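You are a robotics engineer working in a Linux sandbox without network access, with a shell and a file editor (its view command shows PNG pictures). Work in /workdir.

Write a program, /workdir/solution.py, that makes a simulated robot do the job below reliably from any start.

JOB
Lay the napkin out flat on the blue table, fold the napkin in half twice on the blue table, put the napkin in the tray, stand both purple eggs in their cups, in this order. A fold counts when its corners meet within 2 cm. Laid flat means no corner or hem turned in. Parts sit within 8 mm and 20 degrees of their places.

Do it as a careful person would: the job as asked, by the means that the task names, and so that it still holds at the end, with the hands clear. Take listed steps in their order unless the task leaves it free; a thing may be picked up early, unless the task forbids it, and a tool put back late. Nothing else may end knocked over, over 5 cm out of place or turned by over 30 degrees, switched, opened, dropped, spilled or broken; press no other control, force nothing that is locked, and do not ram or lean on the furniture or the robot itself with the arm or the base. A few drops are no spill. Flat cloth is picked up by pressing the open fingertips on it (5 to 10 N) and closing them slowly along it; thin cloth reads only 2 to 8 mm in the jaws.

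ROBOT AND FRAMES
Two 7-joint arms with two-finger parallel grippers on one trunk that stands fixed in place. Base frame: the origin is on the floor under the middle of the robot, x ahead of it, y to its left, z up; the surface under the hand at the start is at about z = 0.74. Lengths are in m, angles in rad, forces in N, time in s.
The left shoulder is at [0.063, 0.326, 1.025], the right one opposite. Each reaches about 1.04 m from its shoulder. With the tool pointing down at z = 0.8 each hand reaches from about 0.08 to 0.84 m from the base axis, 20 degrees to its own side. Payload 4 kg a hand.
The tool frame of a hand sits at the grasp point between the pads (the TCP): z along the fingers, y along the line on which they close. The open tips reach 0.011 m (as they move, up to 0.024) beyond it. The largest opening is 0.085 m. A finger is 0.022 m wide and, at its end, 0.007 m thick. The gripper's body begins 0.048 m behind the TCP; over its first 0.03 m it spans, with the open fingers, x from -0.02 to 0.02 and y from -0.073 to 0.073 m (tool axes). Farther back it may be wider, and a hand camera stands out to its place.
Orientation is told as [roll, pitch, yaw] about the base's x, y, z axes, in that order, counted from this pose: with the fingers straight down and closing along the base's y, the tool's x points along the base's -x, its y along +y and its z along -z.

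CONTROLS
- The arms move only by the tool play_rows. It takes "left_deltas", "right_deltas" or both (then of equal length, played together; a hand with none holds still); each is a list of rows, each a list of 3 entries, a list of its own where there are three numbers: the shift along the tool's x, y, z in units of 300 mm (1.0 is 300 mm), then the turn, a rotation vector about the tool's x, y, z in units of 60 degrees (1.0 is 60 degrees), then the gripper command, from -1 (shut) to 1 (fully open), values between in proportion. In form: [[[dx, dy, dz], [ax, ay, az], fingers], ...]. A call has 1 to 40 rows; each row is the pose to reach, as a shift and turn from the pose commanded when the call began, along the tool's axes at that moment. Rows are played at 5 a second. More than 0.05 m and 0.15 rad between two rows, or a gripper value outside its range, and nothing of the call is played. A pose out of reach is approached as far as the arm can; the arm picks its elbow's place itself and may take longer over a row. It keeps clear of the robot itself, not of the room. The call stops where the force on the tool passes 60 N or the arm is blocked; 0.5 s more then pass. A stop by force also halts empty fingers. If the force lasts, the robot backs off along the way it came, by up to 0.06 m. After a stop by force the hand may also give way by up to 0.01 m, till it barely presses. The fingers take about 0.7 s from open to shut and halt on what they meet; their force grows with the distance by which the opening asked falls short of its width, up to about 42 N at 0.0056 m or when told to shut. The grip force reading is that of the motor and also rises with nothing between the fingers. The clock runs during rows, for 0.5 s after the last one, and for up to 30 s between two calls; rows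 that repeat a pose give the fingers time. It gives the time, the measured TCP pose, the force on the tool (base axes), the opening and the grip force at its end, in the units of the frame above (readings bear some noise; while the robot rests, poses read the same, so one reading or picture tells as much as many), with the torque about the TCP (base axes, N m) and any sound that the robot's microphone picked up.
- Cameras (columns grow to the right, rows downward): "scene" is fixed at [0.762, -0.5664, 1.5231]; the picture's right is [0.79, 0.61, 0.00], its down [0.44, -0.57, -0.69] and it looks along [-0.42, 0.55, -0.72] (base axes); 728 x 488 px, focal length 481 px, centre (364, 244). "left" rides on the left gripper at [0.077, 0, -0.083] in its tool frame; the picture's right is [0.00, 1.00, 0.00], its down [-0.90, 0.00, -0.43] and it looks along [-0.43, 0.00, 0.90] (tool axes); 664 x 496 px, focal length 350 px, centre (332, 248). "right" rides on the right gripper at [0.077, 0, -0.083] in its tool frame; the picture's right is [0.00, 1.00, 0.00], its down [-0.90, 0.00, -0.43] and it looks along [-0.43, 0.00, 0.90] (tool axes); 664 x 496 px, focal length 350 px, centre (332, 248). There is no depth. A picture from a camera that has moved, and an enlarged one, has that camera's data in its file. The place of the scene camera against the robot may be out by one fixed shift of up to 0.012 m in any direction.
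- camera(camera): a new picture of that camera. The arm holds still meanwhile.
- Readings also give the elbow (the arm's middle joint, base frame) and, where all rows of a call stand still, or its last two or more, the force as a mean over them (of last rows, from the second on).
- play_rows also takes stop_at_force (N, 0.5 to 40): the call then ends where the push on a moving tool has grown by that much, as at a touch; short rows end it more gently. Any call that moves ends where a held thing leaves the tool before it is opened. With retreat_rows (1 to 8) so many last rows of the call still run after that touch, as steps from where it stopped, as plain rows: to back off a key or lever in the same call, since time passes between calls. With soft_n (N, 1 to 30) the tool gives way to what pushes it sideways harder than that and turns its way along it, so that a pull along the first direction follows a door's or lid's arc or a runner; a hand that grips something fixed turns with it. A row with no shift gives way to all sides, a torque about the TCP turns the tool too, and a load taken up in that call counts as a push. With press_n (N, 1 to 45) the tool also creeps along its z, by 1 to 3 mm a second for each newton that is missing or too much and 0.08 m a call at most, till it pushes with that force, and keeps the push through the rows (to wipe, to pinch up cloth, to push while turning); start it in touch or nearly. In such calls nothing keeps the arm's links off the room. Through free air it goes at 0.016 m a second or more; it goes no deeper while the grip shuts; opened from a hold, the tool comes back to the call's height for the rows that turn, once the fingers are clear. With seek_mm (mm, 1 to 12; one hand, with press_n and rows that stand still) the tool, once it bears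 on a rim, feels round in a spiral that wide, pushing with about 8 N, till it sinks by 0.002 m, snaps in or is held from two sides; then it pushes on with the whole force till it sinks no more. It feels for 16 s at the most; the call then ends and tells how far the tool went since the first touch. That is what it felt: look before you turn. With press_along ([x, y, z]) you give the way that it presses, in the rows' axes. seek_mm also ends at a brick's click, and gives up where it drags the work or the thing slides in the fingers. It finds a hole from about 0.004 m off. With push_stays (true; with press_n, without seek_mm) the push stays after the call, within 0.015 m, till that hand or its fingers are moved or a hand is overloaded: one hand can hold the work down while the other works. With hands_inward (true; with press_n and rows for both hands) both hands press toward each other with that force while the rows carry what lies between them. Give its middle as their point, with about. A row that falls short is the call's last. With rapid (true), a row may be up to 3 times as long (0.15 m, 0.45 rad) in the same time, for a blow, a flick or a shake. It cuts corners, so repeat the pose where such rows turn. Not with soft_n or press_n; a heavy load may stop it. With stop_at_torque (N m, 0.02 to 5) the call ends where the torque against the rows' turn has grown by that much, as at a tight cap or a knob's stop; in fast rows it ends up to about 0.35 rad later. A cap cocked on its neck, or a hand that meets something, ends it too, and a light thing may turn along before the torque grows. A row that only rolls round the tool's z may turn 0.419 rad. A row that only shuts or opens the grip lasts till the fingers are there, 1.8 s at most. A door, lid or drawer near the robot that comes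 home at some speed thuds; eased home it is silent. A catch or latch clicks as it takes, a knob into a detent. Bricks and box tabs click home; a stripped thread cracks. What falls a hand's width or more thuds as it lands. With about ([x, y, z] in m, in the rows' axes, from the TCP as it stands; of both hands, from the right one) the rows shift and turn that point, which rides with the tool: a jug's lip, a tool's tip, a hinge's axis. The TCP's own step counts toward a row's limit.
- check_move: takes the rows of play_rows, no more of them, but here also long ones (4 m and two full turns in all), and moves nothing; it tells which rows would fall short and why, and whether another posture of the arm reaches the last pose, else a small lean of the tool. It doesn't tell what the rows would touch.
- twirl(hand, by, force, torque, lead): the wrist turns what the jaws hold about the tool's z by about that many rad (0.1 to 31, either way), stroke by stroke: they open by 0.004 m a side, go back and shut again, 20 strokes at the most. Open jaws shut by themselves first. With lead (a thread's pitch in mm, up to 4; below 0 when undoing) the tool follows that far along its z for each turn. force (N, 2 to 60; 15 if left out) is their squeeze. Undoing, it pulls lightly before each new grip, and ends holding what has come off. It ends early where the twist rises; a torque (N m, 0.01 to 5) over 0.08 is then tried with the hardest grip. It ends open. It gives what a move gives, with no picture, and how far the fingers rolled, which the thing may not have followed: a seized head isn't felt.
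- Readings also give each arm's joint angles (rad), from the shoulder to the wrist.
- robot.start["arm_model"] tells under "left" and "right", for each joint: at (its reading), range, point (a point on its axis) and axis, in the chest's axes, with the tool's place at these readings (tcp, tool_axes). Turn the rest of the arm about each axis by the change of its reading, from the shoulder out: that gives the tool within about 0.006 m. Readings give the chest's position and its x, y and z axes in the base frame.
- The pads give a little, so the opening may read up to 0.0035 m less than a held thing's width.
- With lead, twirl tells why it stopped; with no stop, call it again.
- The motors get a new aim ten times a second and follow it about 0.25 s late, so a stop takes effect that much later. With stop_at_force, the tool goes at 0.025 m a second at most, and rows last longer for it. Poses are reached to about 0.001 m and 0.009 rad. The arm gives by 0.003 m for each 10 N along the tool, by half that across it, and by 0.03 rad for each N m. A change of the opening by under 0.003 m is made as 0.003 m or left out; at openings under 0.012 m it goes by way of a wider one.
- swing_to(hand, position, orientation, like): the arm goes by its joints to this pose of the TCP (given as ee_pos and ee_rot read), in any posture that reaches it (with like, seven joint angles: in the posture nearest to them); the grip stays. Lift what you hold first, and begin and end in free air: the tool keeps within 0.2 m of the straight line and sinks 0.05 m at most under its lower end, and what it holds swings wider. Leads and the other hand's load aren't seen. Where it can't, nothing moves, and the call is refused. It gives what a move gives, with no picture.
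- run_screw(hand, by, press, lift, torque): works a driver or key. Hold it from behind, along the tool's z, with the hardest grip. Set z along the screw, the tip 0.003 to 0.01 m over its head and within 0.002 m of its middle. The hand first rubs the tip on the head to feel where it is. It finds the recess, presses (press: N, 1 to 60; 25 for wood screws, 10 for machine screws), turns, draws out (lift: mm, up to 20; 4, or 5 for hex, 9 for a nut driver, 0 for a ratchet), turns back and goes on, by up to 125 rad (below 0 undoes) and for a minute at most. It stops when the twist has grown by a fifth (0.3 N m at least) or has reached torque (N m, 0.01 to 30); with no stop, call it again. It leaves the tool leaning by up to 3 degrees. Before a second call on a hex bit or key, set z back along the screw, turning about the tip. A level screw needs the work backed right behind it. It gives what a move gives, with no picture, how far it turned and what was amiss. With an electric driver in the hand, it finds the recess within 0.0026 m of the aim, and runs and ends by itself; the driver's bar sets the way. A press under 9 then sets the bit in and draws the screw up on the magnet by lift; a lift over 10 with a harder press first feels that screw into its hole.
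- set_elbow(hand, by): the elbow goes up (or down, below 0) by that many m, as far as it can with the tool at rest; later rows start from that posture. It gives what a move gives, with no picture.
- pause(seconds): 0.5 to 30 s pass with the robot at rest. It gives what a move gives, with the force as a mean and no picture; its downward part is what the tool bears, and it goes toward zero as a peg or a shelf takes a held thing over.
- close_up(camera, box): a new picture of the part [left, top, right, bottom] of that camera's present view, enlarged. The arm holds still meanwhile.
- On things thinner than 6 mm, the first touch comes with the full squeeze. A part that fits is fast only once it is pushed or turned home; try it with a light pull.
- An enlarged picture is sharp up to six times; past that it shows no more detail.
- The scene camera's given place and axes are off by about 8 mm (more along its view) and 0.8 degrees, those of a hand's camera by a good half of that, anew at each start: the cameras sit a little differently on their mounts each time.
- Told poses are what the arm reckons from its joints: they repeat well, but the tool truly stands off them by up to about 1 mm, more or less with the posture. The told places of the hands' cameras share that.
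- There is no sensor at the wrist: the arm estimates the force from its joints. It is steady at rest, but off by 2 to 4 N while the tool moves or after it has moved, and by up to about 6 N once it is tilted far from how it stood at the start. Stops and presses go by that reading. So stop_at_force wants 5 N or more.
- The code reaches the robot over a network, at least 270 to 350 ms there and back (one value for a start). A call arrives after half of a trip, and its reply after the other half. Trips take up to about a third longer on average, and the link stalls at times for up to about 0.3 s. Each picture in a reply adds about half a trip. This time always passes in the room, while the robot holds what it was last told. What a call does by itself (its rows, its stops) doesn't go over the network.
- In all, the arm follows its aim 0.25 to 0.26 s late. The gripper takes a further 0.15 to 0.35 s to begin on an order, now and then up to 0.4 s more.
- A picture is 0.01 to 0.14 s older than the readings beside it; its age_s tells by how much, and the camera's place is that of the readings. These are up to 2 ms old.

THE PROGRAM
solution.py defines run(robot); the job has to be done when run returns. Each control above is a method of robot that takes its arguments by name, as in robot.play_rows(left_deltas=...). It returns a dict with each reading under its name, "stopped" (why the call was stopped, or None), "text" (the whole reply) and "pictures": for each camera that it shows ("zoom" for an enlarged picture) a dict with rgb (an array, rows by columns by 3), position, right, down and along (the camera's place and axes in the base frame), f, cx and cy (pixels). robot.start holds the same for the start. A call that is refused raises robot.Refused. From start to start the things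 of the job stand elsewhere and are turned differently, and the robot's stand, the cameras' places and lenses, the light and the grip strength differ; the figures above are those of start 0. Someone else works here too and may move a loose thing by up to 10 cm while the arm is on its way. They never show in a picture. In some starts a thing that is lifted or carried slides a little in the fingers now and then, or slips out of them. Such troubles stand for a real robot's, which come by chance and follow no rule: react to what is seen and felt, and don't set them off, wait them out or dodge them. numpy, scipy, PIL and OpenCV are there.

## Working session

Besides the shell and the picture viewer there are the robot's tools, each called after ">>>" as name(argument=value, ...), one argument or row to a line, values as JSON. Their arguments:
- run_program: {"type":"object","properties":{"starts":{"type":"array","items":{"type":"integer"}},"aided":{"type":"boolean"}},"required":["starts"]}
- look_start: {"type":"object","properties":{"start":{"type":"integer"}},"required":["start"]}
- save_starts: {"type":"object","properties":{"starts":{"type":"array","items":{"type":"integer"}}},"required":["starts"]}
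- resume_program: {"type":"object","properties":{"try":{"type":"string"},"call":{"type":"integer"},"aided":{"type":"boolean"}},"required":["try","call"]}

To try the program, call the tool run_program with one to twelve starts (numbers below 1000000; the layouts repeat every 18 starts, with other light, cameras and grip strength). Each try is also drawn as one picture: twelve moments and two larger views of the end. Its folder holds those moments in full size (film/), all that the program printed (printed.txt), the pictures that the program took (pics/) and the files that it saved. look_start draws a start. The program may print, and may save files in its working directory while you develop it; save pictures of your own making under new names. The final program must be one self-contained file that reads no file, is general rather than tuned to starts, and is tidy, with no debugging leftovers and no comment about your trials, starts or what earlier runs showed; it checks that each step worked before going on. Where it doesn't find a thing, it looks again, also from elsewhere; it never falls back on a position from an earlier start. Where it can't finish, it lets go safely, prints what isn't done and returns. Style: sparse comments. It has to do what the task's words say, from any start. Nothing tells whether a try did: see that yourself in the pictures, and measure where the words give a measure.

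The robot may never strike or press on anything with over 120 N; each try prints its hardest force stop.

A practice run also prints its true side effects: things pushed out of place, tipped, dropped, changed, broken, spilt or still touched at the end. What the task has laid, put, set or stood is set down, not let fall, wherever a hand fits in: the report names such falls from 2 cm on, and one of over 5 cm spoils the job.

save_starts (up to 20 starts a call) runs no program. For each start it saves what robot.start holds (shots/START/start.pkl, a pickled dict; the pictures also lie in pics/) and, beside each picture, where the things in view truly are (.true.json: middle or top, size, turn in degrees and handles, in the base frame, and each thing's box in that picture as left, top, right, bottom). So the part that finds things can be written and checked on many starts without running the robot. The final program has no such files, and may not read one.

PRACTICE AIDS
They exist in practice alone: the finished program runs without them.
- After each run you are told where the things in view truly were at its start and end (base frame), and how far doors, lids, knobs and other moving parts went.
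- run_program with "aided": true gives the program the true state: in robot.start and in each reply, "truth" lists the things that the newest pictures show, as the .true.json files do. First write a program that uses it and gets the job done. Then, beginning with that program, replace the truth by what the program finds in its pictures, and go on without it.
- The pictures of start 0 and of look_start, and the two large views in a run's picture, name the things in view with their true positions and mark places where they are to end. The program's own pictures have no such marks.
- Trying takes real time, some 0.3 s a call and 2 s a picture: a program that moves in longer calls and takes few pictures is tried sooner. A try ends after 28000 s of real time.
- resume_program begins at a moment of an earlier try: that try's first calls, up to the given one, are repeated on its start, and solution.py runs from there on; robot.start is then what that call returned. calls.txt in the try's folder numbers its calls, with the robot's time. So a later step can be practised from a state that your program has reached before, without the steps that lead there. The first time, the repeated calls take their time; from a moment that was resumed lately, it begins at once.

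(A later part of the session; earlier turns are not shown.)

View /workdir/w/m.png

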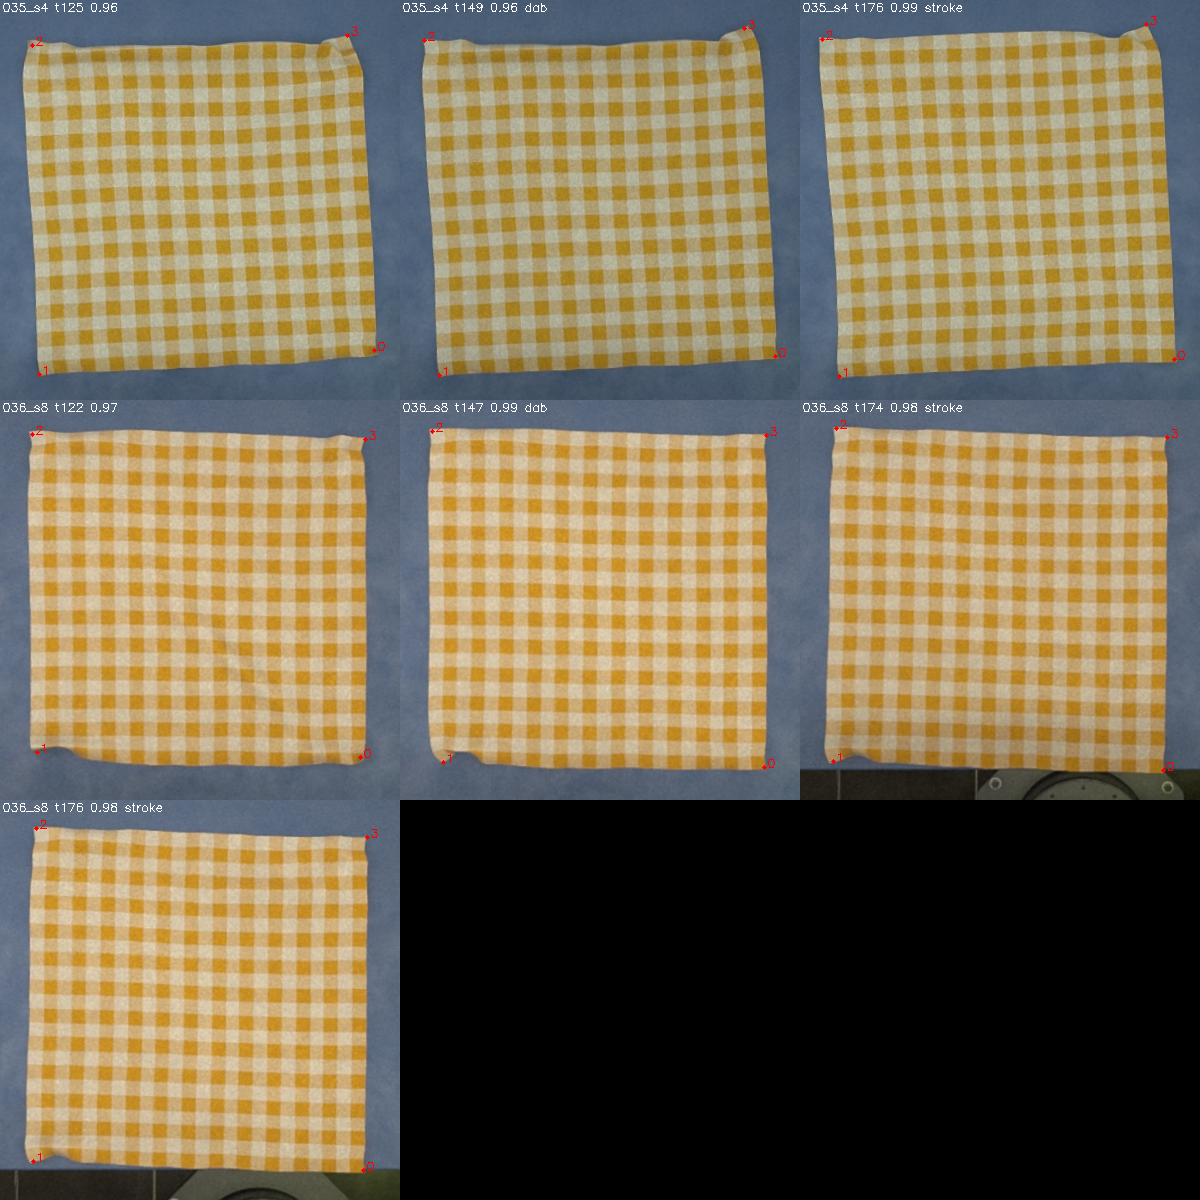

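```bash
cd /workdir/dev; ls; cat core.py
```

```text
base.py
build.sh
core.py
crop.py
cy.py
dbg.py
dv.py
e1.py
e10.py
e11.py
e12.py
e13.py
e14.py
e15.py
e16.py
e17.py
e18.py
e2.py
e3.py
e4.py
e5.py
e6.py
e7.py
e8.py
e9.py
ids.py
job.py
job_021.py
job_old.py
lg.sh
log.txt
m1.py
m2.py
mock.py
mont.py
stack.py
t1.py
t2.py
t3.py
t4.py
t5.py
t6.py
t7.py
t8.py
tail.py
tops.py
util.py
vis.py
vis0.py
x.py
import itertools
import math
from collections import namedtuple

import cv2
import numpy as np
from scipy import ndimage, optimize
from scipy.spatial.transform import Rotation as Rot

PI = math.pi
HANDS = ("left", "right")
TABLE = 0.74
TIP = 0.024
OPEN = 0.085
SHOULDER = {"left": np.array([0.06, 0.33, 1.025]), "right": np.array([0.06, -0.33, 1.025])}
WRIST = 0.335
REACH = 0.705
YAWS = {"left": (0.3, 5.4), "right": (0.9, 6.0)}
POSTURE = {"left": [0.0, 0.45, -0.5, 1.45, 0.2, 1.35, -0.4], "right": [-0.1, 0.45, -0.5, 1.45, 0.2, 1.35, -0.4]}
FLIP = np.diag([-1.0, 1.0, -1.0])
UP = np.array([0.0, 0.0, 1.0])
EYE = np.array([0.077, 0.0, -0.083 - TIP])
GAZE = np.array([-0.18, 0.0, 0.984])
ZOOM = [125, 0, 539, 310]
FINGERS = [0.24, 0.27, 0.47, 0.95], [0.5, 0.09, 0.09, 0.4]
SIDE = 0.354
CHECK = SIDE / 24
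TRAY = (0.33, 0.25)
RIM = 0.76
CUP_TOP, CUP_R, CUP_GAP = 0.775, 0.0225, 0.068


DUMP, TAG = [], [""]  #D
def log(*a):  #D
    with open("log.txt", "a") as f:  #D
        print(*[np.round(x, 4).tolist() if isinstance(x, (np.ndarray, float)) else x for x in a], file=f)  #D


def unit(v):
    return np.asarray(v, float) / max(np.linalg.norm(v), 1e-9)


def dist(a, b):
    return float(np.linalg.norm(np.asarray(a) - b))


def v3(xy, z=0.0):
    return np.array([xy[0], xy[1], z], float)


def heading(a):
    return np.array([math.cos(a), math.sin(a)])


def angle(v):
    return math.atan2(v[1], v[0])


def perp(v):
    return np.array([-v[1], v[0]])


def cross(a, b):
    return a[..., 0] * b[..., 1] - a[..., 1] * b[..., 0]


def wrap(a, period=2 * PI):
    return (a + period / 2) % period - period / 2


class Pose(namedtuple("Pose", "tip yaw lean width")):
    """Place of the shut fingertips, unwrapped yaw, lean (toward the wrist, in rad) and opening."""

    @property
    def rot(self):
        return Rot.from_rotvec(v3(perp(self.lean))).as_matrix() @ Rot.from_rotvec(UP * self.yaw).as_matrix() @ FLIP

    @property
    def tcp(self):
        return self.tip - TIP * self.rot[:, 2]

    @property
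    def wrist(self):
        return self.tip - WRIST * self.rot[:, 2]

    def but(self, **kw):
        return self._replace(**kw)

    def moved(self, d):
        return self._replace(tip=self.tip + d)

    def back(self, d):
        return self.moved(-d * self.rot[:, 2])


def pose(tip, yaw, width, lean=(0, 0)):
    return Pose(np.array(tip, float), float(yaw), np.array(lean, float), float(width))


def fit_yaw(hand, tip, yaw, turn=0.0, period=PI):
    """Of the equal yaws, the one that leaves the wrist most room for the turn to come."""
    mid = angle(np.asarray(tip)[:2] - SHOULDER[hand][:2]) + sum(YAWS[hand]) / 2 - turn / 2
    return mid + wrap(yaw - mid, period)


def in_reach(hand, p, way=None):
    """The pose, leaned toward the shoulder (or along a given way) as far as the reach demands."""
    to = unit((SHOULDER[hand] - p.tip)[:2])
    way = to if way is None else way * np.sign(way @ to)
    for a in np.arange(0, 1.2, 0.01):
        q = p.but(lean=p.lean + a * way)
        if dist(q.wrist, SHOULDER[hand]) < REACH:
            return q
    return None


def reachable(hand, p):
    return in_reach(hand, p) or p


def grounded(p):
    """The pose shifted so that the low edge of the leaning fingertips meets the aim."""
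    tilt = np.linalg.norm(p.lean)
    return p.moved(v3(-0.008 * unit(p.lean) * min(1, tilt / 0.15), 0.011 * math.sin(tilt)))


def aimed(hand, target, far, yaw=None, lean=(0, 0)):
    """A pose that has the target in the clear part of the hand's picture, that far from the camera."""
    to = unit((SHOULDER[hand] - target)[:2])
    for a in np.arange(0, 1.0, 0.02):
        p = pose(target, fit_yaw(hand, target, PI, 0, 2 * PI) if yaw is None else yaw, OPEN, lean + a * to)
        p = p.moved(-p.rot @ (EYE + far * GAZE))
        if dist(p.wrist, SHOULDER[hand]) < REACH:
            break
    return p


def between(a, b, step=0.045, rows=1):
    """Rows from the poses a to the poses b, each a dict by hand."""
    need = max(max((dist(a[h].tip, b[h].tip) + TIP * dist(a[h].lean, b[h].lean)) / step,
                   math.hypot(a[h].yaw - b[h].yaw, dist(a[h].lean, b[h].lean)) / 0.13) for h in b)
    n = max(rows, math.ceil(need))
    return [{h: Pose(*(u + (v - u) * k / n for u, v in zip(a[h], b[h]))) for h in b} for k in range(1, n + 1)]


class Arms:
    def __init__(self, robot):
        self.robot, self.reply = robot, robot.start
        if "left_ee_pos" not in self.reply:  #D
            self.reply = robot.pause(seconds=0.5)  #D
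        self.at, self.mount = {}, {h: np.zeros(6) for h in HANDS}
        for h in HANDS:
            w = self.width(h)
            j7 = self.reply[h + "_joint angles"][6]
            self.at[h] = pose([0, 0, 0], PI - j7 if h == "left" else PI + j7, 0 if w < 0.012 else min(w, OPEN))
            self.at[h] = self.measured(h)

    def width(self, hand):
        return self.reply[hand + "_gripper_width"]

    def force(self, hand):
        return np.array(self.reply.get(hand + "_mean force", self.reply[hand + "_wrist_force"]))

    def measured(self, hand):
        R = Rot.from_euler("xyz", self.reply[hand + "_ee_rot"]).as_matrix()
        lean = unit(R[:2, 2]) * math.acos(min(R[2, 2], 1))
        yaw = angle((Rot.from_rotvec(-v3(perp(lean))).as_matrix() @ R)[:, 0])
        old = self.at[hand]
        return pose(self.reply[hand + "_ee_pos"] - TIP * R[:, 2], old.yaw + wrap(yaw - old.yaw), old.width, lean)

    def deltas(self, rows):
        out = {}
        for h in rows[0]:
            R, p = self.at[h].rot, self.at[h].tcp
            out[h + "_deltas"] = [[(R.T @ (r[h].tcp - p) / 0.3).tolist(),
                                   (Rot.from_matrix(R.T @ r[h].rot).as_rotvec() / (PI / 3)).tolist(),
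                                   float(np.clip(2 * r[h].width / OPEN - 1, -1, 1))] for r in rows]
        return out

    def play(self, rows, **kw):
        """Plays the rows; tells whether the hands arrived."""
        while rows:
            n = next((i for i, r in enumerate(rows[:40]) if any(abs(r[h].yaw - self.at[h].yaw) > 2.2 for h in r)), 40)
            part, rows = rows[:n], rows[n:]
            self.reply = self.robot.play_rows(**self.deltas(part), **kw)
            for ln in self.reply["text"].split("\n"):  #D
                if not ln.startswith(("time", "left_", "right_", "chest", "left joints", "right joints", "stops so far")):  #D
                    log("   !", self.reply["time"], ln[:200])  #D
            short = bool(self.reply["stopped"]) or "out of reach" in self.reply["text"]
            for h, p in part[-1].items():
                self.at[h] = p
                real = self.measured(h)
                if short or "press_n" in kw or dist(real.tip, p.tip) > 0.008:
                    self.at[h] = real
            if self.reply["stopped"] or any(dist(self.at[h].tip, p.tip) > 0.015 for h, p in part[-1].items()) and short:
                return False
            if rows:
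                rows = between(self.at, rows[0]) + rows[1:]
        return True

    def route(self, *legs):
        """Rows through the legs, each a dict of poses by hand, or that with a step and a least number of rows."""
        rows, now = [], self.at
        for leg in legs:
            goal, *pace = leg if isinstance(leg, tuple) else (leg,)
            rows += between(now, goal, *pace)
            now = goal
        return rows

    def go(self, *legs, **kw):
        return self.play(self.route(*legs), **kw)

    def travel(self, goals, *then, height=0.85):
        """Up, across and down to the goals."""
        up = {h: reachable(h, self.at[h].but(tip=v3(self.at[h].tip, max(self.at[h].tip[2], height)))) for h in goals}
        over = {h: reachable(h, p.but(tip=v3(p.tip, max(p.tip[2], height)))) for h, p in goals.items()}
        return self.go(*[leg for leg, end in ((up, self.at), (over, goals))
                         if any(dist(leg[h].tip, end[h].tip) > 1e-6 for h in goals)], goals, *then)

    def shot(self, hand):
        self.seen = self.robot.close_up(camera=hand, box=ZOOM)
        pic = dict(self.seen["pictures"]["zoom"], open=self.width(hand) > 0.08)
        DUMP.append(dict(hand=hand, time=self.reply["time"], mount=self.mount[hand], truth=self.seen.get("truth"), open=pic["open"], tag=TAG[0]))  #D
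        return corrected(pic, self.mount[hand])

    def swing(self, hand, p):
        rpy = Rot.from_matrix(p.rot @ FLIP).as_euler("xyz")
        try:
            self.reply = self.robot.swing_to(hand=hand, position=p.tcp.tolist(), orientation=rpy.tolist(), like=POSTURE[hand])
        except self.robot.Refused as e:
            log("refused", hand, str(e))  #D
            return self.go({hand: p})
        self.at[hand] = p.but(width=self.at[hand].width)
        self.at[hand] = self.measured(hand)
        log("swing", hand, self.reply["time"], self.reply[hand + "_joint angles"], self.reply["stopped"])  #D


def nap(reply):  #D
    return next((t for t in reply.get("truth", []) if t["name"] == "napkin"), None)  #D
```

```bash
cd /workdir/dev; cat vis.py
```

```text
def project(pic, pts):
    d = np.asarray(pts, float) - pic["position"]
    w = np.maximum(d @ pic["along"], 1e-6)
    return np.stack([d @ pic["right"] / w * pic["f"] + pic["cx"] - 0.5,
                     d @ pic["down"] / w * pic["f"] + pic["cy"] - 0.5], -1)


def onto(pic, uv, z):
    u, v = (np.asarray(uv, float) + 0.5 - [pic["cx"], pic["cy"]]).T / pic["f"]
    ray = np.multiply.outer(u, pic["right"]) + np.multiply.outer(v, pic["down"]) + pic["along"]
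    return pic["position"][:2] + ray[..., :2] * (z - pic["position"][2]) / ray[..., 2:]


def corrected(pic, mount):
    told = np.stack([pic["right"], pic["down"], pic["along"]], 1)
    right, down, along = (told @ Rot.from_rotvec(mount[:3]).as_matrix()).T
    return dict(pic, position=pic["position"] + told @ mount[3:], right=right, down=down, along=along)


class Plan:
    """A hand camera's picture laid onto a level plane; rows run along x, columns along y."""

    def __init__(self, pic, lo, hi, z, res=0.001):
        self.lo, self.res = np.array(lo, float), res
        self.grid = np.stack(np.meshgrid(np.arange(lo[0], hi[0], res), np.arange(lo[1], hi[1], res), indexing="ij"), -1)
        u, v = project(pic, np.insert(self.grid, 2, z, -1)).astype(np.float32).transpose(2, 0, 1)
        self.rgb = cv2.remap(pic["rgb"], u, v, cv2.INTER_LINEAR).astype(np.float32)
        rows, cols = pic["rgb"].shape[:2]
        fingers = np.interp(abs(u - pic["cx"]) / pic["f"], *FINGERS) if pic.get("open", True) else 0.05
        self.seen = (u > 0) & (v > 0) & (u < cols - 1) & (v < rows - 1) & ((v - pic["cy"]) / pic["f"] < fingers)
        r, _, b = cv2.GaussianBlur(self.rgb, (0, 0), 0.7).transpose(2, 0, 1)
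        self.warm = (r - b) / (r + b + 8)

    def xy(self, rc):
        return self.lo + np.asarray(rc, float) * self.res

    def at(self, img, xy):
        rc = ((np.asarray(xy) - self.lo) / self.res).astype(np.float32).reshape(1, -1, 2)
        return cv2.remap(img.astype(np.float32), rc[..., 1], rc[..., 0], cv2.INTER_LINEAR).reshape(np.shape(xy)[:-1])

    def disc(self, across):
        n = int(across / self.res) | 1
        return cv2.getStructuringElement(cv2.MORPH_ELLIPSE, (n, n))

    def opened(self, mask, across):
        return cv2.morphologyEx(mask.astype(np.uint8), cv2.MORPH_OPEN, self.disc(across)) > 0

    def blobs(self, mask, least):
        n, labels, stats, _ = cv2.connectedComponentsWithStats(mask.astype(np.uint8))
        return [labels == i for i in sorted(range(1, n), key=lambda i: -stats[i, 4]) if stats[i, 4] * self.res ** 2 > least]


def find_tray(pic):
    """Middle of the tray and the direction of its long side."""
    plan = Plan(pic, (0.1, -0.6), (0.9, 0.3), RIM, 0.002)
    wood = plan.seen & (plan.warm > 0.15) & (plan.rgb[..., 0] > plan.rgb[..., 1])
    for blob in plan.blobs(plan.opened(wood, 0.03), 0.04):
        box = cv2.boxPoints(cv2.minAreaRect(plan.grid[blob].astype(np.float32))).astype(float)
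        short, long = sorted((box[1] - box[0], box[2] - box[1]), key=np.linalg.norm)
        if dist([np.linalg.norm(long), np.linalg.norm(short)], TRAY) < 0.03:
            return box.mean(0), unit(long) * np.sign(long[0])
    return None


def find_cups(pic, near, within):
    """Middles of the two cups' rims, the left one first."""
    plan = Plan(pic, near - within - 0.07, near + within + 0.07, CUP_TOP)
    blue = np.log(cv2.GaussianBlur(plan.rgb[..., 2], (0, 0), 0.8) + 10)
    ways = np.array([heading(a) for a in np.arange(32) * PI / 16])

    def ring(way, r):
        return np.roll(blue, tuple(np.rint(-way * r / plan.res).astype(int)), (0, 1))

    score = sum(np.clip(ring(w, CUP_R) - np.maximum(ring(w, CUP_R - 0.004), ring(w, CUP_R + 0.004)), -0.05, 0.1) for w in ways) / 32
    score[cv2.erode(plan.seen.astype(np.uint8), plan.disc(0.056), borderValue=0) == 0] = 0
    peaks = np.argwhere((score == ndimage.maximum_filter(score, 15)) & (score > 0.015))
    pairs = [(p, q) for p in peaks for q in peaks if p[1] > q[1] and abs(dist(p, q) * plan.res - CUP_GAP) < 0.006]
    if not pairs:
        return None
    cups = plan.xy(max(pairs, key=lambda pq: min(score[tuple(pq[0])], score[tuple(pq[1])])))
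    radii = CUP_R + np.arange(-0.003, 0.003, 0.0001)
    for k in (0, 1):
        ridge = sum(w * plan.at(blue, cups[k] + ways[:, None] * (radii + d)[:, None]) for w, d in ((2, 0), (-1, 0.003), (-1, -0.003)))
        rim = cups[k] + ways * radii[ridge.argmax(1), None]
        cups[k] = optimize.least_squares(lambda c: np.linalg.norm(rim - c[:2], axis=1) - c[2], [*cups[k], CUP_R],
                                         loss="soft_l1", f_scale=0.0003).x[:2]
    return cups


def calibrate(views):
    """Mount errors of the hand cameras from views (hand, picture, the cups in it); also the cups and the misfit."""
    pixels = [project(pic, np.insert(cups, 2, CUP_TOP, 1)) for _, pic, cups in views]

    def misfit(x):
        mount, cups = dict(zip(HANDS, x[:12].reshape(2, 6))), x[12:].reshape(2, 2)
        off = [onto(corrected(pic, mount[h]), uv, CUP_TOP) - cups for (h, pic, _), uv in zip(views, pixels)]
        return np.concatenate([np.ravel([(d.mean(0) / 0.001, (d[0] - d[1]) / 0.0004) for d in off]),
                               x[:12] / np.tile([0.015] * 3 + [0.008] * 3, 2)])

    fit = optimize.least_squares(misfit, np.r_[np.zeros(12), views[-1][2].ravel()], loss="soft_l1", x_scale=0.01)
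    return dict(zip(HANDS, fit.x[:12].reshape(2, 6))), fit.x[12:].reshape(2, 2), abs(fit.fun[:-12]).max()


def fit_line(pts):
    middle = pts.mean(0)
    _, s, axes = np.linalg.svd(pts - middle, full_matrices=False)
    return middle, axes[0], s[1] / math.sqrt(len(pts))


Corner = namedtuple("Corner", "p a b kind match")


class Cloth:
    """The napkin's outline in a plan, anticlockwise, a point to the millimetre."""

    def __init__(self, plan, mask, known):
        self.plan, self.mask = plan, mask
        self.area = mask.sum() * plan.res ** 2
        self.middle = plan.grid[mask].mean(0)
        line = max(cv2.findContours(mask.astype(np.uint8), cv2.RETR_EXTERNAL, cv2.CHAIN_APPROX_NONE)[0], key=len)
        line = ndimage.gaussian_filter1d(plan.xy(line[:, 0, ::-1]), 1.0, axis=0, mode="wrap")
        line = np.vstack([line, line[:1]])
        run = np.r_[0, np.cumsum(np.linalg.norm(np.diff(line, axis=0), axis=1))]
        line = np.stack([np.interp(np.arange(0, run[-1], 0.001), run, k) for k in line.T], -1)
        self.line = line if cross(line, np.roll(line, -1, 0)).sum() > 0 else line[::-1]
        self.true = plan.at(cv2.erode(known.astype(np.uint8), plan.disc(0.008), borderValue=0), self.line) > 0.99
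        self.whole = self.true.mean() > 0.995

    def index(self, p):
        return int(np.linalg.norm(self.line - p, axis=1).argmin())

    def gap(self, p):
        return dist(self.line[self.index(p)], p)

    def edge(self, p):
        """The place on the outline nearest to p, and the way inward from it."""
        part = self.line.take(self.index(p) + np.arange(-13, 14), axis=0, mode="wrap")
        return part.mean(0), perp(unit(part[-8:].mean(0) - part[:8].mean(0)))

    def weave(self, p, a, b, n):
        """How well n by n checks start at this corner, and how many of its two hem stripes are yellow."""
        g = (np.arange(3 * n) + 0.5) / 3
        best = (-1, 0)
        for scale in (0.92, 1.0, 1.1):
            v = self.plan.at(self.plan.warm, p + scale * CHECK * (g[:, None, None] * a + g[:, None] * b))
            for i, j in ((0, 0), (0, 1), (1, 0), (1, 1)):
                model = np.array([0, 0.33, 1])[((g.astype(int) + i) % 2)[:, None] + (g.astype(int) + j) % 2]
                best = max(best, (float(unit((v - v.mean()).ravel()) @ unit((model - model.mean()).ravel())), i + j))
        return best

    def points(self):
        """The outline's pointed places, the likeliest true corners first."""
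        c, n = self.line, len(self.line)
        a, b = np.roll(c, -14, 0) - c, np.roll(c, 14, 0) - c
        turn = np.arctan2(cross(a, b), (a * b).sum(1)) % (2 * PI)
        found = []
        for i in np.flatnonzero((turn == ndimage.minimum_filter1d(turn, 21, mode="wrap")) & (turn < 2.3)):
            sides = [(i + s * np.arange(3, 26)) % n for s in (1, -1)]
            (m, a, bend_a), (k, b, bend_b) = (fit_line(c[s]) for s in sides)
            a, b = a * np.sign(a @ (m - c[i])), b * np.sign(b @ (k - c[i]))
            if cross(a, b) > 0.5 and self.true[sides].all():
                p = m + a * cross(k - m, b) / cross(a, b)
                (small, kind), (large, same) = self.weave(p, a, b, 2), self.weave(p, a, b, 3)
                self.raw = getattr(self, "raw", []) + [(p, kind, small, large * (kind == same), a @ b, max(bend_a, bend_b), dist(p, c[i]))]  #D
                faults = 0.6 * max(abs(a @ b) - 0.2, 0) + 200 * max(bend_a, bend_b, 0.0006) - 0.12 + 60 * max(dist(p, c[i]) - 0.003, 0)
                found.append(Corner(p, a, b, kind, 0.7 * small + 0.3 * large * (kind == same) - faults))
        return sorted(found, key=lambda k: -k.match)

    def frame(self):
        """The four corners of the outline's straight sides, anticlockwise."""
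        box = cv2.boxPoints(cv2.minAreaRect(self.line.astype(np.float32))).astype(float)
        box = box if cross(box[1] - box[0], box[2] - box[1]) > 0 else box[::-1]
        sides = []
        for p, q in zip(box, np.roll(box, -1, 0)):
            along, depth = (self.line - p) @ unit(q - p), (self.line - p) @ perp(unit(q - p))
            sides.append(fit_line(self.line[(along > 0.03) & (along < dist(p, q) - 0.03) & (depth < 0.05)])[:2])
        return np.array([m + a * cross(k - m, b) / cross(a, b) for (m, a), (k, b) in zip(sides, sides[-1:] + sides)])

    def flat(self, share, side, blunt, dent):
        """Whether it shows that share of a square, with no shorter side, no blunter corner and no deeper dent."""
        if not self.whole or self.area < share * SIDE ** 2:
            return False
        frame = self.frame()
        sides = np.roll(frame, -1, 0) - frame
        within = np.min([(self.line - p) @ perp(unit(s)) for p, s in zip(frame, sides)], 0)
        log("  square", float(self.area / SIDE ** 2), float(np.linalg.norm(sides, axis=1).min()), [round(1000 * self.gap(p)) for p in frame], float(within.max()))  #D
        return np.linalg.norm(sides, axis=1).min() > side and max(map(self.gap, frame)) < blunt and within.max() < dent


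def find_cloth(plan, known, near=None):
    """The checked cloth among the warm-coloured patches of the known part of the plan."""
    known = known & plan.seen
    if known.mean() < 0.1:
        return None
    table = np.percentile(plan.warm[known], 10)
    checks = abs(plan.warm - cv2.blur(plan.warm, plan.disc(0.03).shape)) > 0.08
    yellow = (plan.rgb[..., 1] > 1.4 * plan.rgb[..., 2]) & (plan.rgb[..., 0] > plan.rgb[..., 1])
    blobs = plan.blobs(plan.opened(known & (plan.warm > table + 0.17), 0.003), 0.001)
    blobs = [b for b in blobs if checks[b].mean() > 0.2 and yellow[b].mean() > 0.08]
    if near is not None:
        blobs.sort(key=lambda b: np.linalg.norm(plan.grid[b] - near, axis=1).min())
    return Cloth(plan, ndimage.binary_fill_holes(blobs[0]), known) if blobs else None
```

```bash
cd /workdir/dev; cat job.py
```

```text
class GiveUp(Exception):
    pass


Grip = namedtuple("Grip", "pose inward turn")
Hold = namedtuple("Hold", "p inward corner slant")
SIGN = {"left": 1, "right": -1}
OTHER = {"left": "right", "right": "left"}
CLOTH_Z = TABLE + 0.001
HELD = 0.0008
BITE = (-0.006, 0.037)
INSET = 0.03


def on_table(hand, p):
    """The pose within reach, leaning if it can so that both fingertips stay level."""
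    level = in_reach(hand, p, heading(p.yaw))
    return grounded(level if level and np.linalg.norm(level.lean) < 0.8 else reachable(hand, p))


def awkward(p):
    """How ill the pose suits a pinch: by its lean, by uneven fingertips and by a low camera."""
    return (2 * max(np.linalg.norm(p.lean) - 0.3, 0) + 30 * max(abs(p.rot[2, 1]) - 0.07, 0)
            + 200 * max(0.05 - (p.rot @ EYE)[2], 0))


def grip_at(hand, point, inward, bite=BITE, then=None):
    """A pinch with the fingers that far inward of the point, and room in the wrist to face another way then."""
    tip = v3(point + inward * np.mean(bite), CLOTH_Z)
    turn = 0 if then is None else np.clip(wrap(angle(then) - angle(inward)), -1.7, 1.7)
    p = on_table(hand, pose(tip, fit_yaw(hand, tip, angle(inward) - PI / 2, turn), bite[1] - bite[0]))
    return Grip(p.but(lean=p.lean - 0.04 * inward * (sum(bite) > 0)), inward, turn)


def room(poses):
    """The gap between the two hands, each taken as a few balls."""
    balls = [[(p.back(d).tip, r) for d, r in ((0.03, 0.035), (0.1, 0.055), (0.17, 0.05), (0.25, 0.06), (0.33, 0.07))]
             + [(p.tip + p.rot @ EYE, 0.04)] for p in poses.values()]
    return min(dist(p, q) - r - s for p, r in balls[0] for q, s in balls[1]) if len(balls) == 2 else 1


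def outward(hand, hold, way):
    """Which way the held edge faces once the napkin is laid."""
    return heading(hold.slant) * (way, SIGN[hand])


def spread_grips(holds, way):
    return {h: grip_at(h, k.p, k.inward, then=-outward(h, k, way)) for h, k in holds.items()}


def hem_stretches(cloth):
    """Stretches of the outline, anticlockwise, that may be one hem: worth, length, and the holds at either end."""
    line, n = cloth.line, len(cloth.line)
    hull = cv2.convexHull(line.astype(np.float32))
    dents = np.array([cv2.pointPolygonTest(hull, p, True) for p in line.tolist()])

    def smooth(i, run):
        return -40 * dents.take(i + np.arange(run), mode="wrap").max()

    def plain(i):
        return [Hold(*cloth.edge(line[i % n]), None, 0)]

    def by(k, lead, side):
        across = unit(lead + side)
        return [Hold(*cloth.edge(k.p + INSET * lead), k.p, 0), Hold(*cloth.edge(k.p + INSET * side), k.p, PI / 2),
                Hold(k.p + INSET * across, across, k.p, PI / 4)]

    corners = [k for k in cloth.points() if k.match > 0.6]
    for k in corners:
        i = cloth.index(k.p)
        yield 1.5 + smooth(i, 270), 0.23, by(k, k.a, k.b), plain(i + 270)
        yield 1.5 + smooth(i - 270, 270), 0.23, plain(i - 270), by(k, k.b, k.a)
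        for m in corners:
            run = (cloth.index(m.p) - i) % n
            if abs(k.kind - m.kind) == 1 or 320 < run < 1100 * dist(k.p, m.p) < 400:
                yield 3 if 250 < run < 420 else 1.5, SIDE - 2 * INSET, by(k, k.a, k.b), by(m, m.b, m.a)
    if cloth.whole and cloth.area > 0.8 * SIDE ** 2:
        frame = cloth.frame()
        for p, q in zip(frame, np.roll(frame, -1, 0)):
            ends = [[Hold(*cloth.edge(r), None, 0)] for r in (p + INSET * unit(q - p), q - INSET * unit(q - p))]
            yield 2.9 - 20 * (cloth.gap(p) + cloth.gap(q)), min(dist(ends[0][0].p, ends[1][0].p), SIDE - 2 * INSET), *ends
    for i in range(0, n, 40):
        yield smooth(i, 240), 0.22, plain(i), plain(i + 240)


def best_holds(cloth, spent, clear):
    """Where the hands should take the napkin, how far apart to draw them, and whether to lay it along x or against it."""
    options = []
    for worth, span, firsts, seconds in hem_stretches(cloth):
        for first, second, way in itertools.product(firsts, seconds, (1, -1)):
            holds = dict(zip(HANDS, (second, first)[::way]))
            chord, (dx, dy) = dist(first.p, second.p), holds["left"].p - holds["right"].p
            if dy < (0.03 if dx < 0 else 0.1) or not all(cloth.true[cloth.index(k.p)] and clear(k.p) for k in holds.values()):
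                continue
            poses = {h: g.pose for h, g in spread_grips(holds, way).items()}
            score = worth + 4 * chord - abs(dx) - 0.5 * (bool(first.slant) + bool(second.slant)) - sum(map(awkward, poses.values()))
            score -= 0.8 * sum(dist(holds["left"].p, p) + dist(holds["right"].p, q) < 0.1 for p, q in spent)
            if room(poses) > 0.01:
                options.append((score, holds, max(span - 0.005, min(chord, 0.26)) - 0.018 * (bool(first.slant) + bool(second.slant)), way))
    return max(options, key=lambda option: option[0])[1:] if options else None


class Job:
    def __init__(self, robot):
        self.arms = Arms(robot)

    # Looking

    def survey(self):
        """Finds the tray and the cups, and from the cups how the hand cameras really sit."""
        A = self.arms
        first = A.robot.start["pictures"]["right"]
        A.swing("right", pose([0.45, -0.28, 1.02], PI, OPEN))
        A.swing("left", pose([0.45, 0.26, 1.02], PI, OPEN))
        for aim in ((0.48, -0.18), (0.58, -0.18), (0.38, -0.18), (0.48, -0.35), (0.48, 0.0)):
            A.travel({"right": aimed("right", v3(aim, RIM), 0.68, lean=(-0.3, 0))})
            wide = A.shot("right")
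            tray = find_tray(wide)
            cups = tray and find_cups(wide, tray[0], 0.15)
            if cups is not None:
                break
        else:
            raise GiveUp("the tray with the cups was not found")
        for _ in range(3):
            views = []
            for hand in ("right", "left"):
                if hand == "left":
                    A.travel({"right": pose([0.4, cups[0, 1] - 0.4, 1.0], PI - 0.5, OPEN)})
                straight = angle(cups[0] - SHOULDER[hand][:2]) + PI
                for far, turn, aside in ((0.45, 0, 0.13), (0.45, 0, -0.13), (0.4, 1.2, 0), (0.2, 1.2, 0), (0.2, -1.2, 0), (0.4, -1.2, 0)):
                    yaw = straight + turn
                    A.travel({hand: aimed(hand, v3(cups.mean(0) + aside * perp(heading(yaw)), CUP_TOP), far, yaw)})
                    pic = A.shot(hand)
                    seen = find_cups(pic, cups.mean(0), 0.04)
                    log("cups", hand, far, seen)  #D
                    if seen is not None:
                        views.append((hand, pic, seen))
            A.travel({"left": pose([0.45, cups[0, 1] + 0.4, 1.05], PI, OPEN)})
            if all(sum(v[0] == h for v in views) >= 4 for h in HANDS):
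                mount, cups, misfit = calibrate(views)
                log("calib", A.reply["time"], mount["left"], mount["right"], cups, float(misfit))  #D
                if misfit < 5:
                    break
        else:
            raise GiveUp("the hand cameras could not be checked on the cups")
        A.mount, self.cups = mount, cups
        self.tray, self.tray_way = find_tray(corrected(wide, mount["right"])) or tray
        log("tray", self.tray, self.tray_way)  #D
        self.edge = self.tray[0] - 0.195
        self.site = np.array([max(self.edge + 0.04, 0.31) + SIDE / 2, self.tray[1] + 0.37])

    def over_tray(self, xy, margin):
        off = xy - self.tray
        return (abs(off @ self.tray_way) < TRAY[0] / 2 + margin) & (abs(off @ perp(self.tray_way)) < TRAY[1] / 2 + margin)

    def cloth_in(self, pic, lo, hi, near=None):
        plan = Plan(pic, lo, hi, CLOTH_Z)
        x, y = plan.grid.transpose(2, 0, 1)
        return find_cloth(plan, ~self.over_tray(plan.grid, 0.02) & (x > self.edge + 0.005) & (y < self.tray[1] + 0.735), near)

    def rest(self, hand):
        y = self.site[1] + (0.35 if hand == "left" else -0.42)
        return pose([0.42, y, 1.0], fit_yaw(hand, [0.42, y], PI, 0, 2 * PI), OPEN)

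    def overview(self, aim=None, hand="left", busy=False):
        """The whole napkin from above; with busy, the other hand stays where it is."""
        A = self.arms
        aim, cloth = self.site if aim is None else aim, None
        for elsewhere in ((0.15, 0), (0, 0.2), (0, -0.2), (-0.1, 0)):
            goals = {hand: aimed(hand, v3(aim, TABLE), 0.66, lean=(-0.3, 0))}
            A.travel(goals if busy else {**goals, OTHER[hand]: self.rest(OTHER[hand])})
            cloth = self.cloth_in(A.shot(hand), aim - 0.35, aim + 0.35)
            report("overview", A, cloth)  #D
            if cloth and (cloth.whole or busy or dist(cloth.middle, aim) < 0.03):
                break
            aim = cloth.middle if cloth else self.site + elsewhere
        if not cloth:
            raise GiveUp("the napkin was not found")
        return cloth

    def close_looks(self, grips, points):
        """The napkin round each point, seen from just over the grip there."""
        A = self.arms
        views = {h: aimed(h, v3(p, TABLE), 0.21, grips[h].pose.yaw, grips[h].pose.lean) for h, p in points.items()}
        if room(views) < 0.01:
            views = {h: g.pose.back(0.12).but(width=OPEN) for h, g in grips.items()}
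        A.travel(views)
        return {h: self.cloth_in(A.shot(h), p - 0.09, p + 0.09, p) for h, p in points.items()}

    def confirmed(self, holds, grips):
        """The holds as they look from close by, or None if the napkin is no longer there."""
        fresh = {}
        for h, cloth in self.close_looks(grips, {h: k.p + 0.01 * k.inward for h, k in holds.items()}).items():
            k = holds[h]
            if not cloth or cloth.gap(k.p if k.corner is None else k.corner) > 0.025:
                return None
            same = [c.p - k.corner for c in cloth.points() if k.corner is not None and dist(c.p, k.corner) < 0.02 and c.match > 0.6]
            p = k.p + sum(same[:1])
            fresh[h] = k._replace(p=p if k.slant else cloth.edge(p)[0])
        return fresh

    # Handling cloth

    def pinch(self, grips, tries, thick=(HELD, 0.02)):
        """Presses the open fingertips down and shuts them; tells whether all hold cloth.

        Each try says how much deeper the inner finger goes, and how far the outer one does the closing alone."""
        A = self.arms
        todo = grips
        for k, (deeper, sweep) in enumerate(tries):
            poses = {h: g.pose.moved(v3(g.inward) * deeper / 2).but(width=g.pose.width + deeper) for h, g in todo.items()}
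            if k:
                self.stroke({h: -tries[k - 1][1] * g.inward for h, g in todo.items()}, max(p.width for p in poses.values()))
            if not A.travel({h: p.back(0.04) for h, p in poses.items()}, ({h: p.back(0.005) for h, p in poses.items()}, 0.03), height=0.78):
                return False
            now = dict(A.at)
            A.play([{h: now[h].but(width=now[h].width * f).moved(v3(g.inward) * sweep * now[h].width / 2 * (1 - f)) for h, g in todo.items()}
                    for f in (1, 1, 1, 1, 1, 0.87, 0.74, 0.61, 0.48, 0.35, 0, 0, 0)], press_n=7)
            log("  pinch", A.reply["time"], [(h, np.round(A.at[h].lean, 2).tolist(), round(A.at[h].yaw, 2), A.width(h)) for h in todo])  #D
            todo = {h: g for h, g in grips.items() if not thick[0] < A.width(h) < thick[1]}
            if not todo:
                break
        return self.holding(grips)

    def holding(self, hands=HANDS):
        return all(HELD < self.arms.width(h) < 0.02 for h in hands)

    def carry(self, *legs, **kw):
        """Goes through the legs, also after one hand has lost the cloth; tells whether all hands still hold it."""
        A = self.arms
        hands = list(legs[0][0])
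        rows = A.route(*legs)
        for _ in range(4):
            if A.play(rows, **kw) or "left the tool" not in (A.reply["stopped"] or ""):
                break
            log("  lost", [A.width(h) for h in hands])  #D
            if all(A.width(h) < HELD for h in hands):
                break
            i = min(range(len(rows)), key=lambda i: dist(rows[i][hands[0]].tip, A.at[hands[0]].tip))
            rows = between(A.at, rows[i]) + rows[i + 1:]
        return not A.reply["stopped"] and self.holding(hands)

    def let_go(self, hands=HANDS, width=0.05):
        A = self.arms
        if any(A.at[h].tip[2] > 0.78 and self.holding([h]) for h in hands):
            A.go(({h: reachable(h, A.at[h].but(tip=v3(A.at[h].tip, 0.765))) for h in hands}, 0.025))
        now = {h: A.at[h].but(width=max(width, A.at[h].width)) for h in hands}
        A.play([now] * 3 + between(now, {h: p.back(0.06) for h, p in now.items()}, 0.025))

    def stroke(self, ways, width=OPEN):
        """Presses the shut fingers down and opens them: one stays, the other strokes the cloth the given way."""
        now = dict(self.arms.at)
        self.arms.play([{h: now[h].but(width=width * f).moved(v3(way) * width / 2 * f) for h, way in ways.items()}
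                        for f in [0] * 4 + list(np.linspace(0.15, 1, 9)) + [1]], press_n=6)

    # Laying flat

    def spread(self, holds, grips, span, way):
        """Hangs the napkin from both hands and lays it down, trailing, along x or against it."""
        A = self.arms
        end = self.site[0] + way * (SIDE / 2 - BITE[1])

        def at(back, z):
            row = {h: pose([end - way * back, self.site[1] + SIGN[h] * span / 2, z], g.pose.yaw + g.turn, 0) for h, g in grips.items()}
            return {h: on_table(h, p) if z < 0.8 else reachable(h, p) for h, p in row.items()}

        while room(at(0.25, 1.13)) < 0.01:
            span += 0.01
        top = at(0.39, 1.085)
        lift = [({h: reachable(h, A.at[h].moved(0.06 * UP)) for h in HANDS}, 0.02), (at(0.25, 1.13), 0.04), (top, 0.02), (top, 1, 5)]
        lay = [(at(0.37, 1.07), 0.025), (at(0.27, 1.035), 0.025), (at(0.025, 0.765), 0.025), (at(0, TABLE + 0.004), 0.012)]
        held = self.carry(*lift, *lay)
        if held:
            self.stroke({h: outward(h, k, way) for h, k in holds.items()}, 0.06)
        log("  laid", A.reply["time"], way, span, held)  #D

    def press_corners(self, cloth):
        """Pats each corner down, from within."""
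        A = self.arms
        frame = cloth.frame()
        first = min(range(4), key=lambda i: frame[i] @ (1, -1))
        for pair in ((first, first + 1), (first - 1, first - 2)):
            corners = {h: frame[i % 4] for h, i in zip(HANDS, pair)}

            def at(within, z):
                return {h: on_table(h, pose(v3(p + unit(cloth.middle - p) * within, TABLE + z), fit_yaw(h, p, angle(cloth.middle - p) + PI / 2), 0))
                        for h, p in corners.items()}

            A.travel(at(0.065, 0.03), (at(0.045, 0.007), 0.012), (at(0.016, 0.004), 0.008), height=0.79)
            A.play([dict(A.at)] * 5, press_n=6)
            A.go({h: A.at[h].back(0.05) for h in HANDS})

    def flatten(self):
        """Gives the four corners of the napkin once it lies flat."""
        A = self.arms
        aim, spent = self.site + (0.06, 0), []
        for _ in range(9):
            cloth = self.overview(aim)
            aim = None
            if cloth.flat(0.93, 0.325, 0.014, 0.018):
                self.press_corners(cloth)
                TAG[0] = "pressed"  #D
                cloth = self.overview()
                if cloth.flat(0.965, 0.338, 0.0105, 0.012):
                    return cloth.frame()
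            choice = best_holds(cloth, spent, lambda p: not self.over_tray(p, 0.03))
            if not choice:
                raise GiveUp("no hold")
            holds, span, way = choice
            TAG[0] = f"w{way}"  #D
            log("CYCLE", TAG[0], span, *[x for k in holds.values() for x in (k.p, "-CDS"[(k.corner is not None) + round(k.slant / (PI / 4))])])  #D
            spent.append([k.p for k in holds.values()])
            holds = self.confirmed(holds, spread_grips(holds, way))
            if holds:
                grips = spread_grips(holds, way)
                if self.pinch(grips, [(0, 1), (0.02, 0), (0.035, 0)]):
                    self.spread(holds, grips, span, way)
                    spent = [[A.at[h].tip[:2] for h in HANDS]]
                self.let_go()
        raise GiveUp("the napkin would not lie flat")

    # Folding

    def fold_once(self, square):
        """Lifts the napkin by its middle line, so that it hangs doubled, and lays it down aslant."""
        A = self.arms
        left = max(range(4), key=lambda i: square[i][1] + square[i - 1][1])
        grips = {}
        for h, i in (("left", left), ("right", left - 2)):
            hem, along = (square[i] + square[i - 1]) / 2, unit(square[i] - square[i - 1])
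            grips[h] = grip_at(h, hem + 0.018 * perp(along), along, (-0.025, 0.025), heading(angle(along) + SLANT))
        if not self.pinch(grips, [(0, 0), (0.006, 0)], (HELD, 0.005)):
            return self.let_go()
        ends = [A.at[h].tip[:2] for h in HANDS]
        start, span, first = np.mean(ends, 0), dist(*ends) - 0.002, angle(ends[0] - ends[1])
        turn = PI / 2 + SLANT - first
        goal = self.site + (0.02, -0.02) - heading(SLANT) * SIDE / 4

        def at(middle, z, part=1.0):
            row = {h: pose(v3(middle + SIGN[h] * span / 2 * heading(first + turn * part), TABLE + z), g.pose.yaw + turn * part, 0) for h, g in grips.items()}
            return {h: grounded(reachable(h, p)) for h, p in row.items()}

        def ahead(d, z):
            return at(goal + heading(SLANT) * d, z)

        over = goal + heading(SLANT) * (0.23 if VAR["glance"] else 0.2)
        lift = [(at(start, 0.19, 0), 0.025), *[(at(start + (over - start) * t, 0.19, t), 0.025) for t in (0.25, 0.5, 0.75, 1)], (at(over, 0.19), 1, 5)]
        glance = [(ahead(0.22, 0.165), 0.018), (ahead(0.15, 0.135), 0.018)] * VAR["glance"]
        self.carry(*lift, *glance, (ahead(0.03, 0.025), 0.018), (ahead(0, 0.01), 0.012))
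        self.let_go(width=0.025)

    def fold_twice(self, cloth):
        """Turns the far end of the doubled napkin over onto its near end."""
        A = self.arms
        f = cloth.frame()
        i = min(range(4), key=lambda i: (f[i] + f[i - 1]) @ (-1, 1) + 10 * (dist(f[i], f[i - 1]) > 0.25))
        ends, goals = {"left": f[i], "right": f[i - 1]}, {"left": f[i - 3], "right": f[i - 2]}
        along = unit(goals["left"] - ends["left"])
        across = -perp(along)
        inset = {"left": VAR["inset"], "right": 0.016}
        lean = {"left": 0.05 + 3 * (VAR["inset"] - 0.017), "right": 0.33 + 3 * (VAR["inset"] - 0.017)}
        REF[:] = goals["left"], along, across  #D
        corners("start", A)  #D

        def at(h, p, z, width=0.0, tilt=0.0):
            tip = v3(p - SIGN[h] * across * inset[h], TABLE + z)
            q = grounded(reachable(h, pose(tip, fit_yaw(h, p, angle(across) + PI, 0, 2 * PI), width, SIGN[h] * across * lean[h])))
            return q.but(lean=q.lean - along * tilt)

        def over(t, z):
            shift = 0.006 * across - 2 * 0.037 * along
            return {h: at(h, ends[h] + along * 0.038 + (goals[h] - ends[h] + shift) * t, z) for h in HANDS}

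        grips = {h: Grip(at(h, ends[h] + along * 0.0165, 0.001, 0.043, 0.05), along, 0) for h in HANDS}
        if not self.pinch(grips, [(0, 1), (0.004, 1)], (0.0022, 0.006)):
            return self.let_go()
        arc = [(over(t, z), 0.025) for t, z in ((0.08, 0.04), (0.25, 0.09), (0.5, 0.11), (0.75, 0.085), (0.9, 0.045))]
        self.carry(*arc, (over(1, 0.01), 0.015))
        corners("carried", A, True)  #D
        A.play([{h: A.at[h].but(width=OPEN) for h in HANDS}] * 3)
        corners("opened", A, True)  #D
        down = {h: at(h, goals[h] - along * 0.06, 0.004, tilt=0.03) for h in HANDS}
        A.go(({h: A.at[h].moved(0.035 * UP) for h in HANDS}, 0.02), ({h: p.moved(0.04 * UP) for h, p in down.items()}, 0.02, 5), (down, 0.015))
        self.stroke({h: along for h in HANDS})
        self.let_go()
        corners("swept", A, True)  #D


SLANT = 1.0
```

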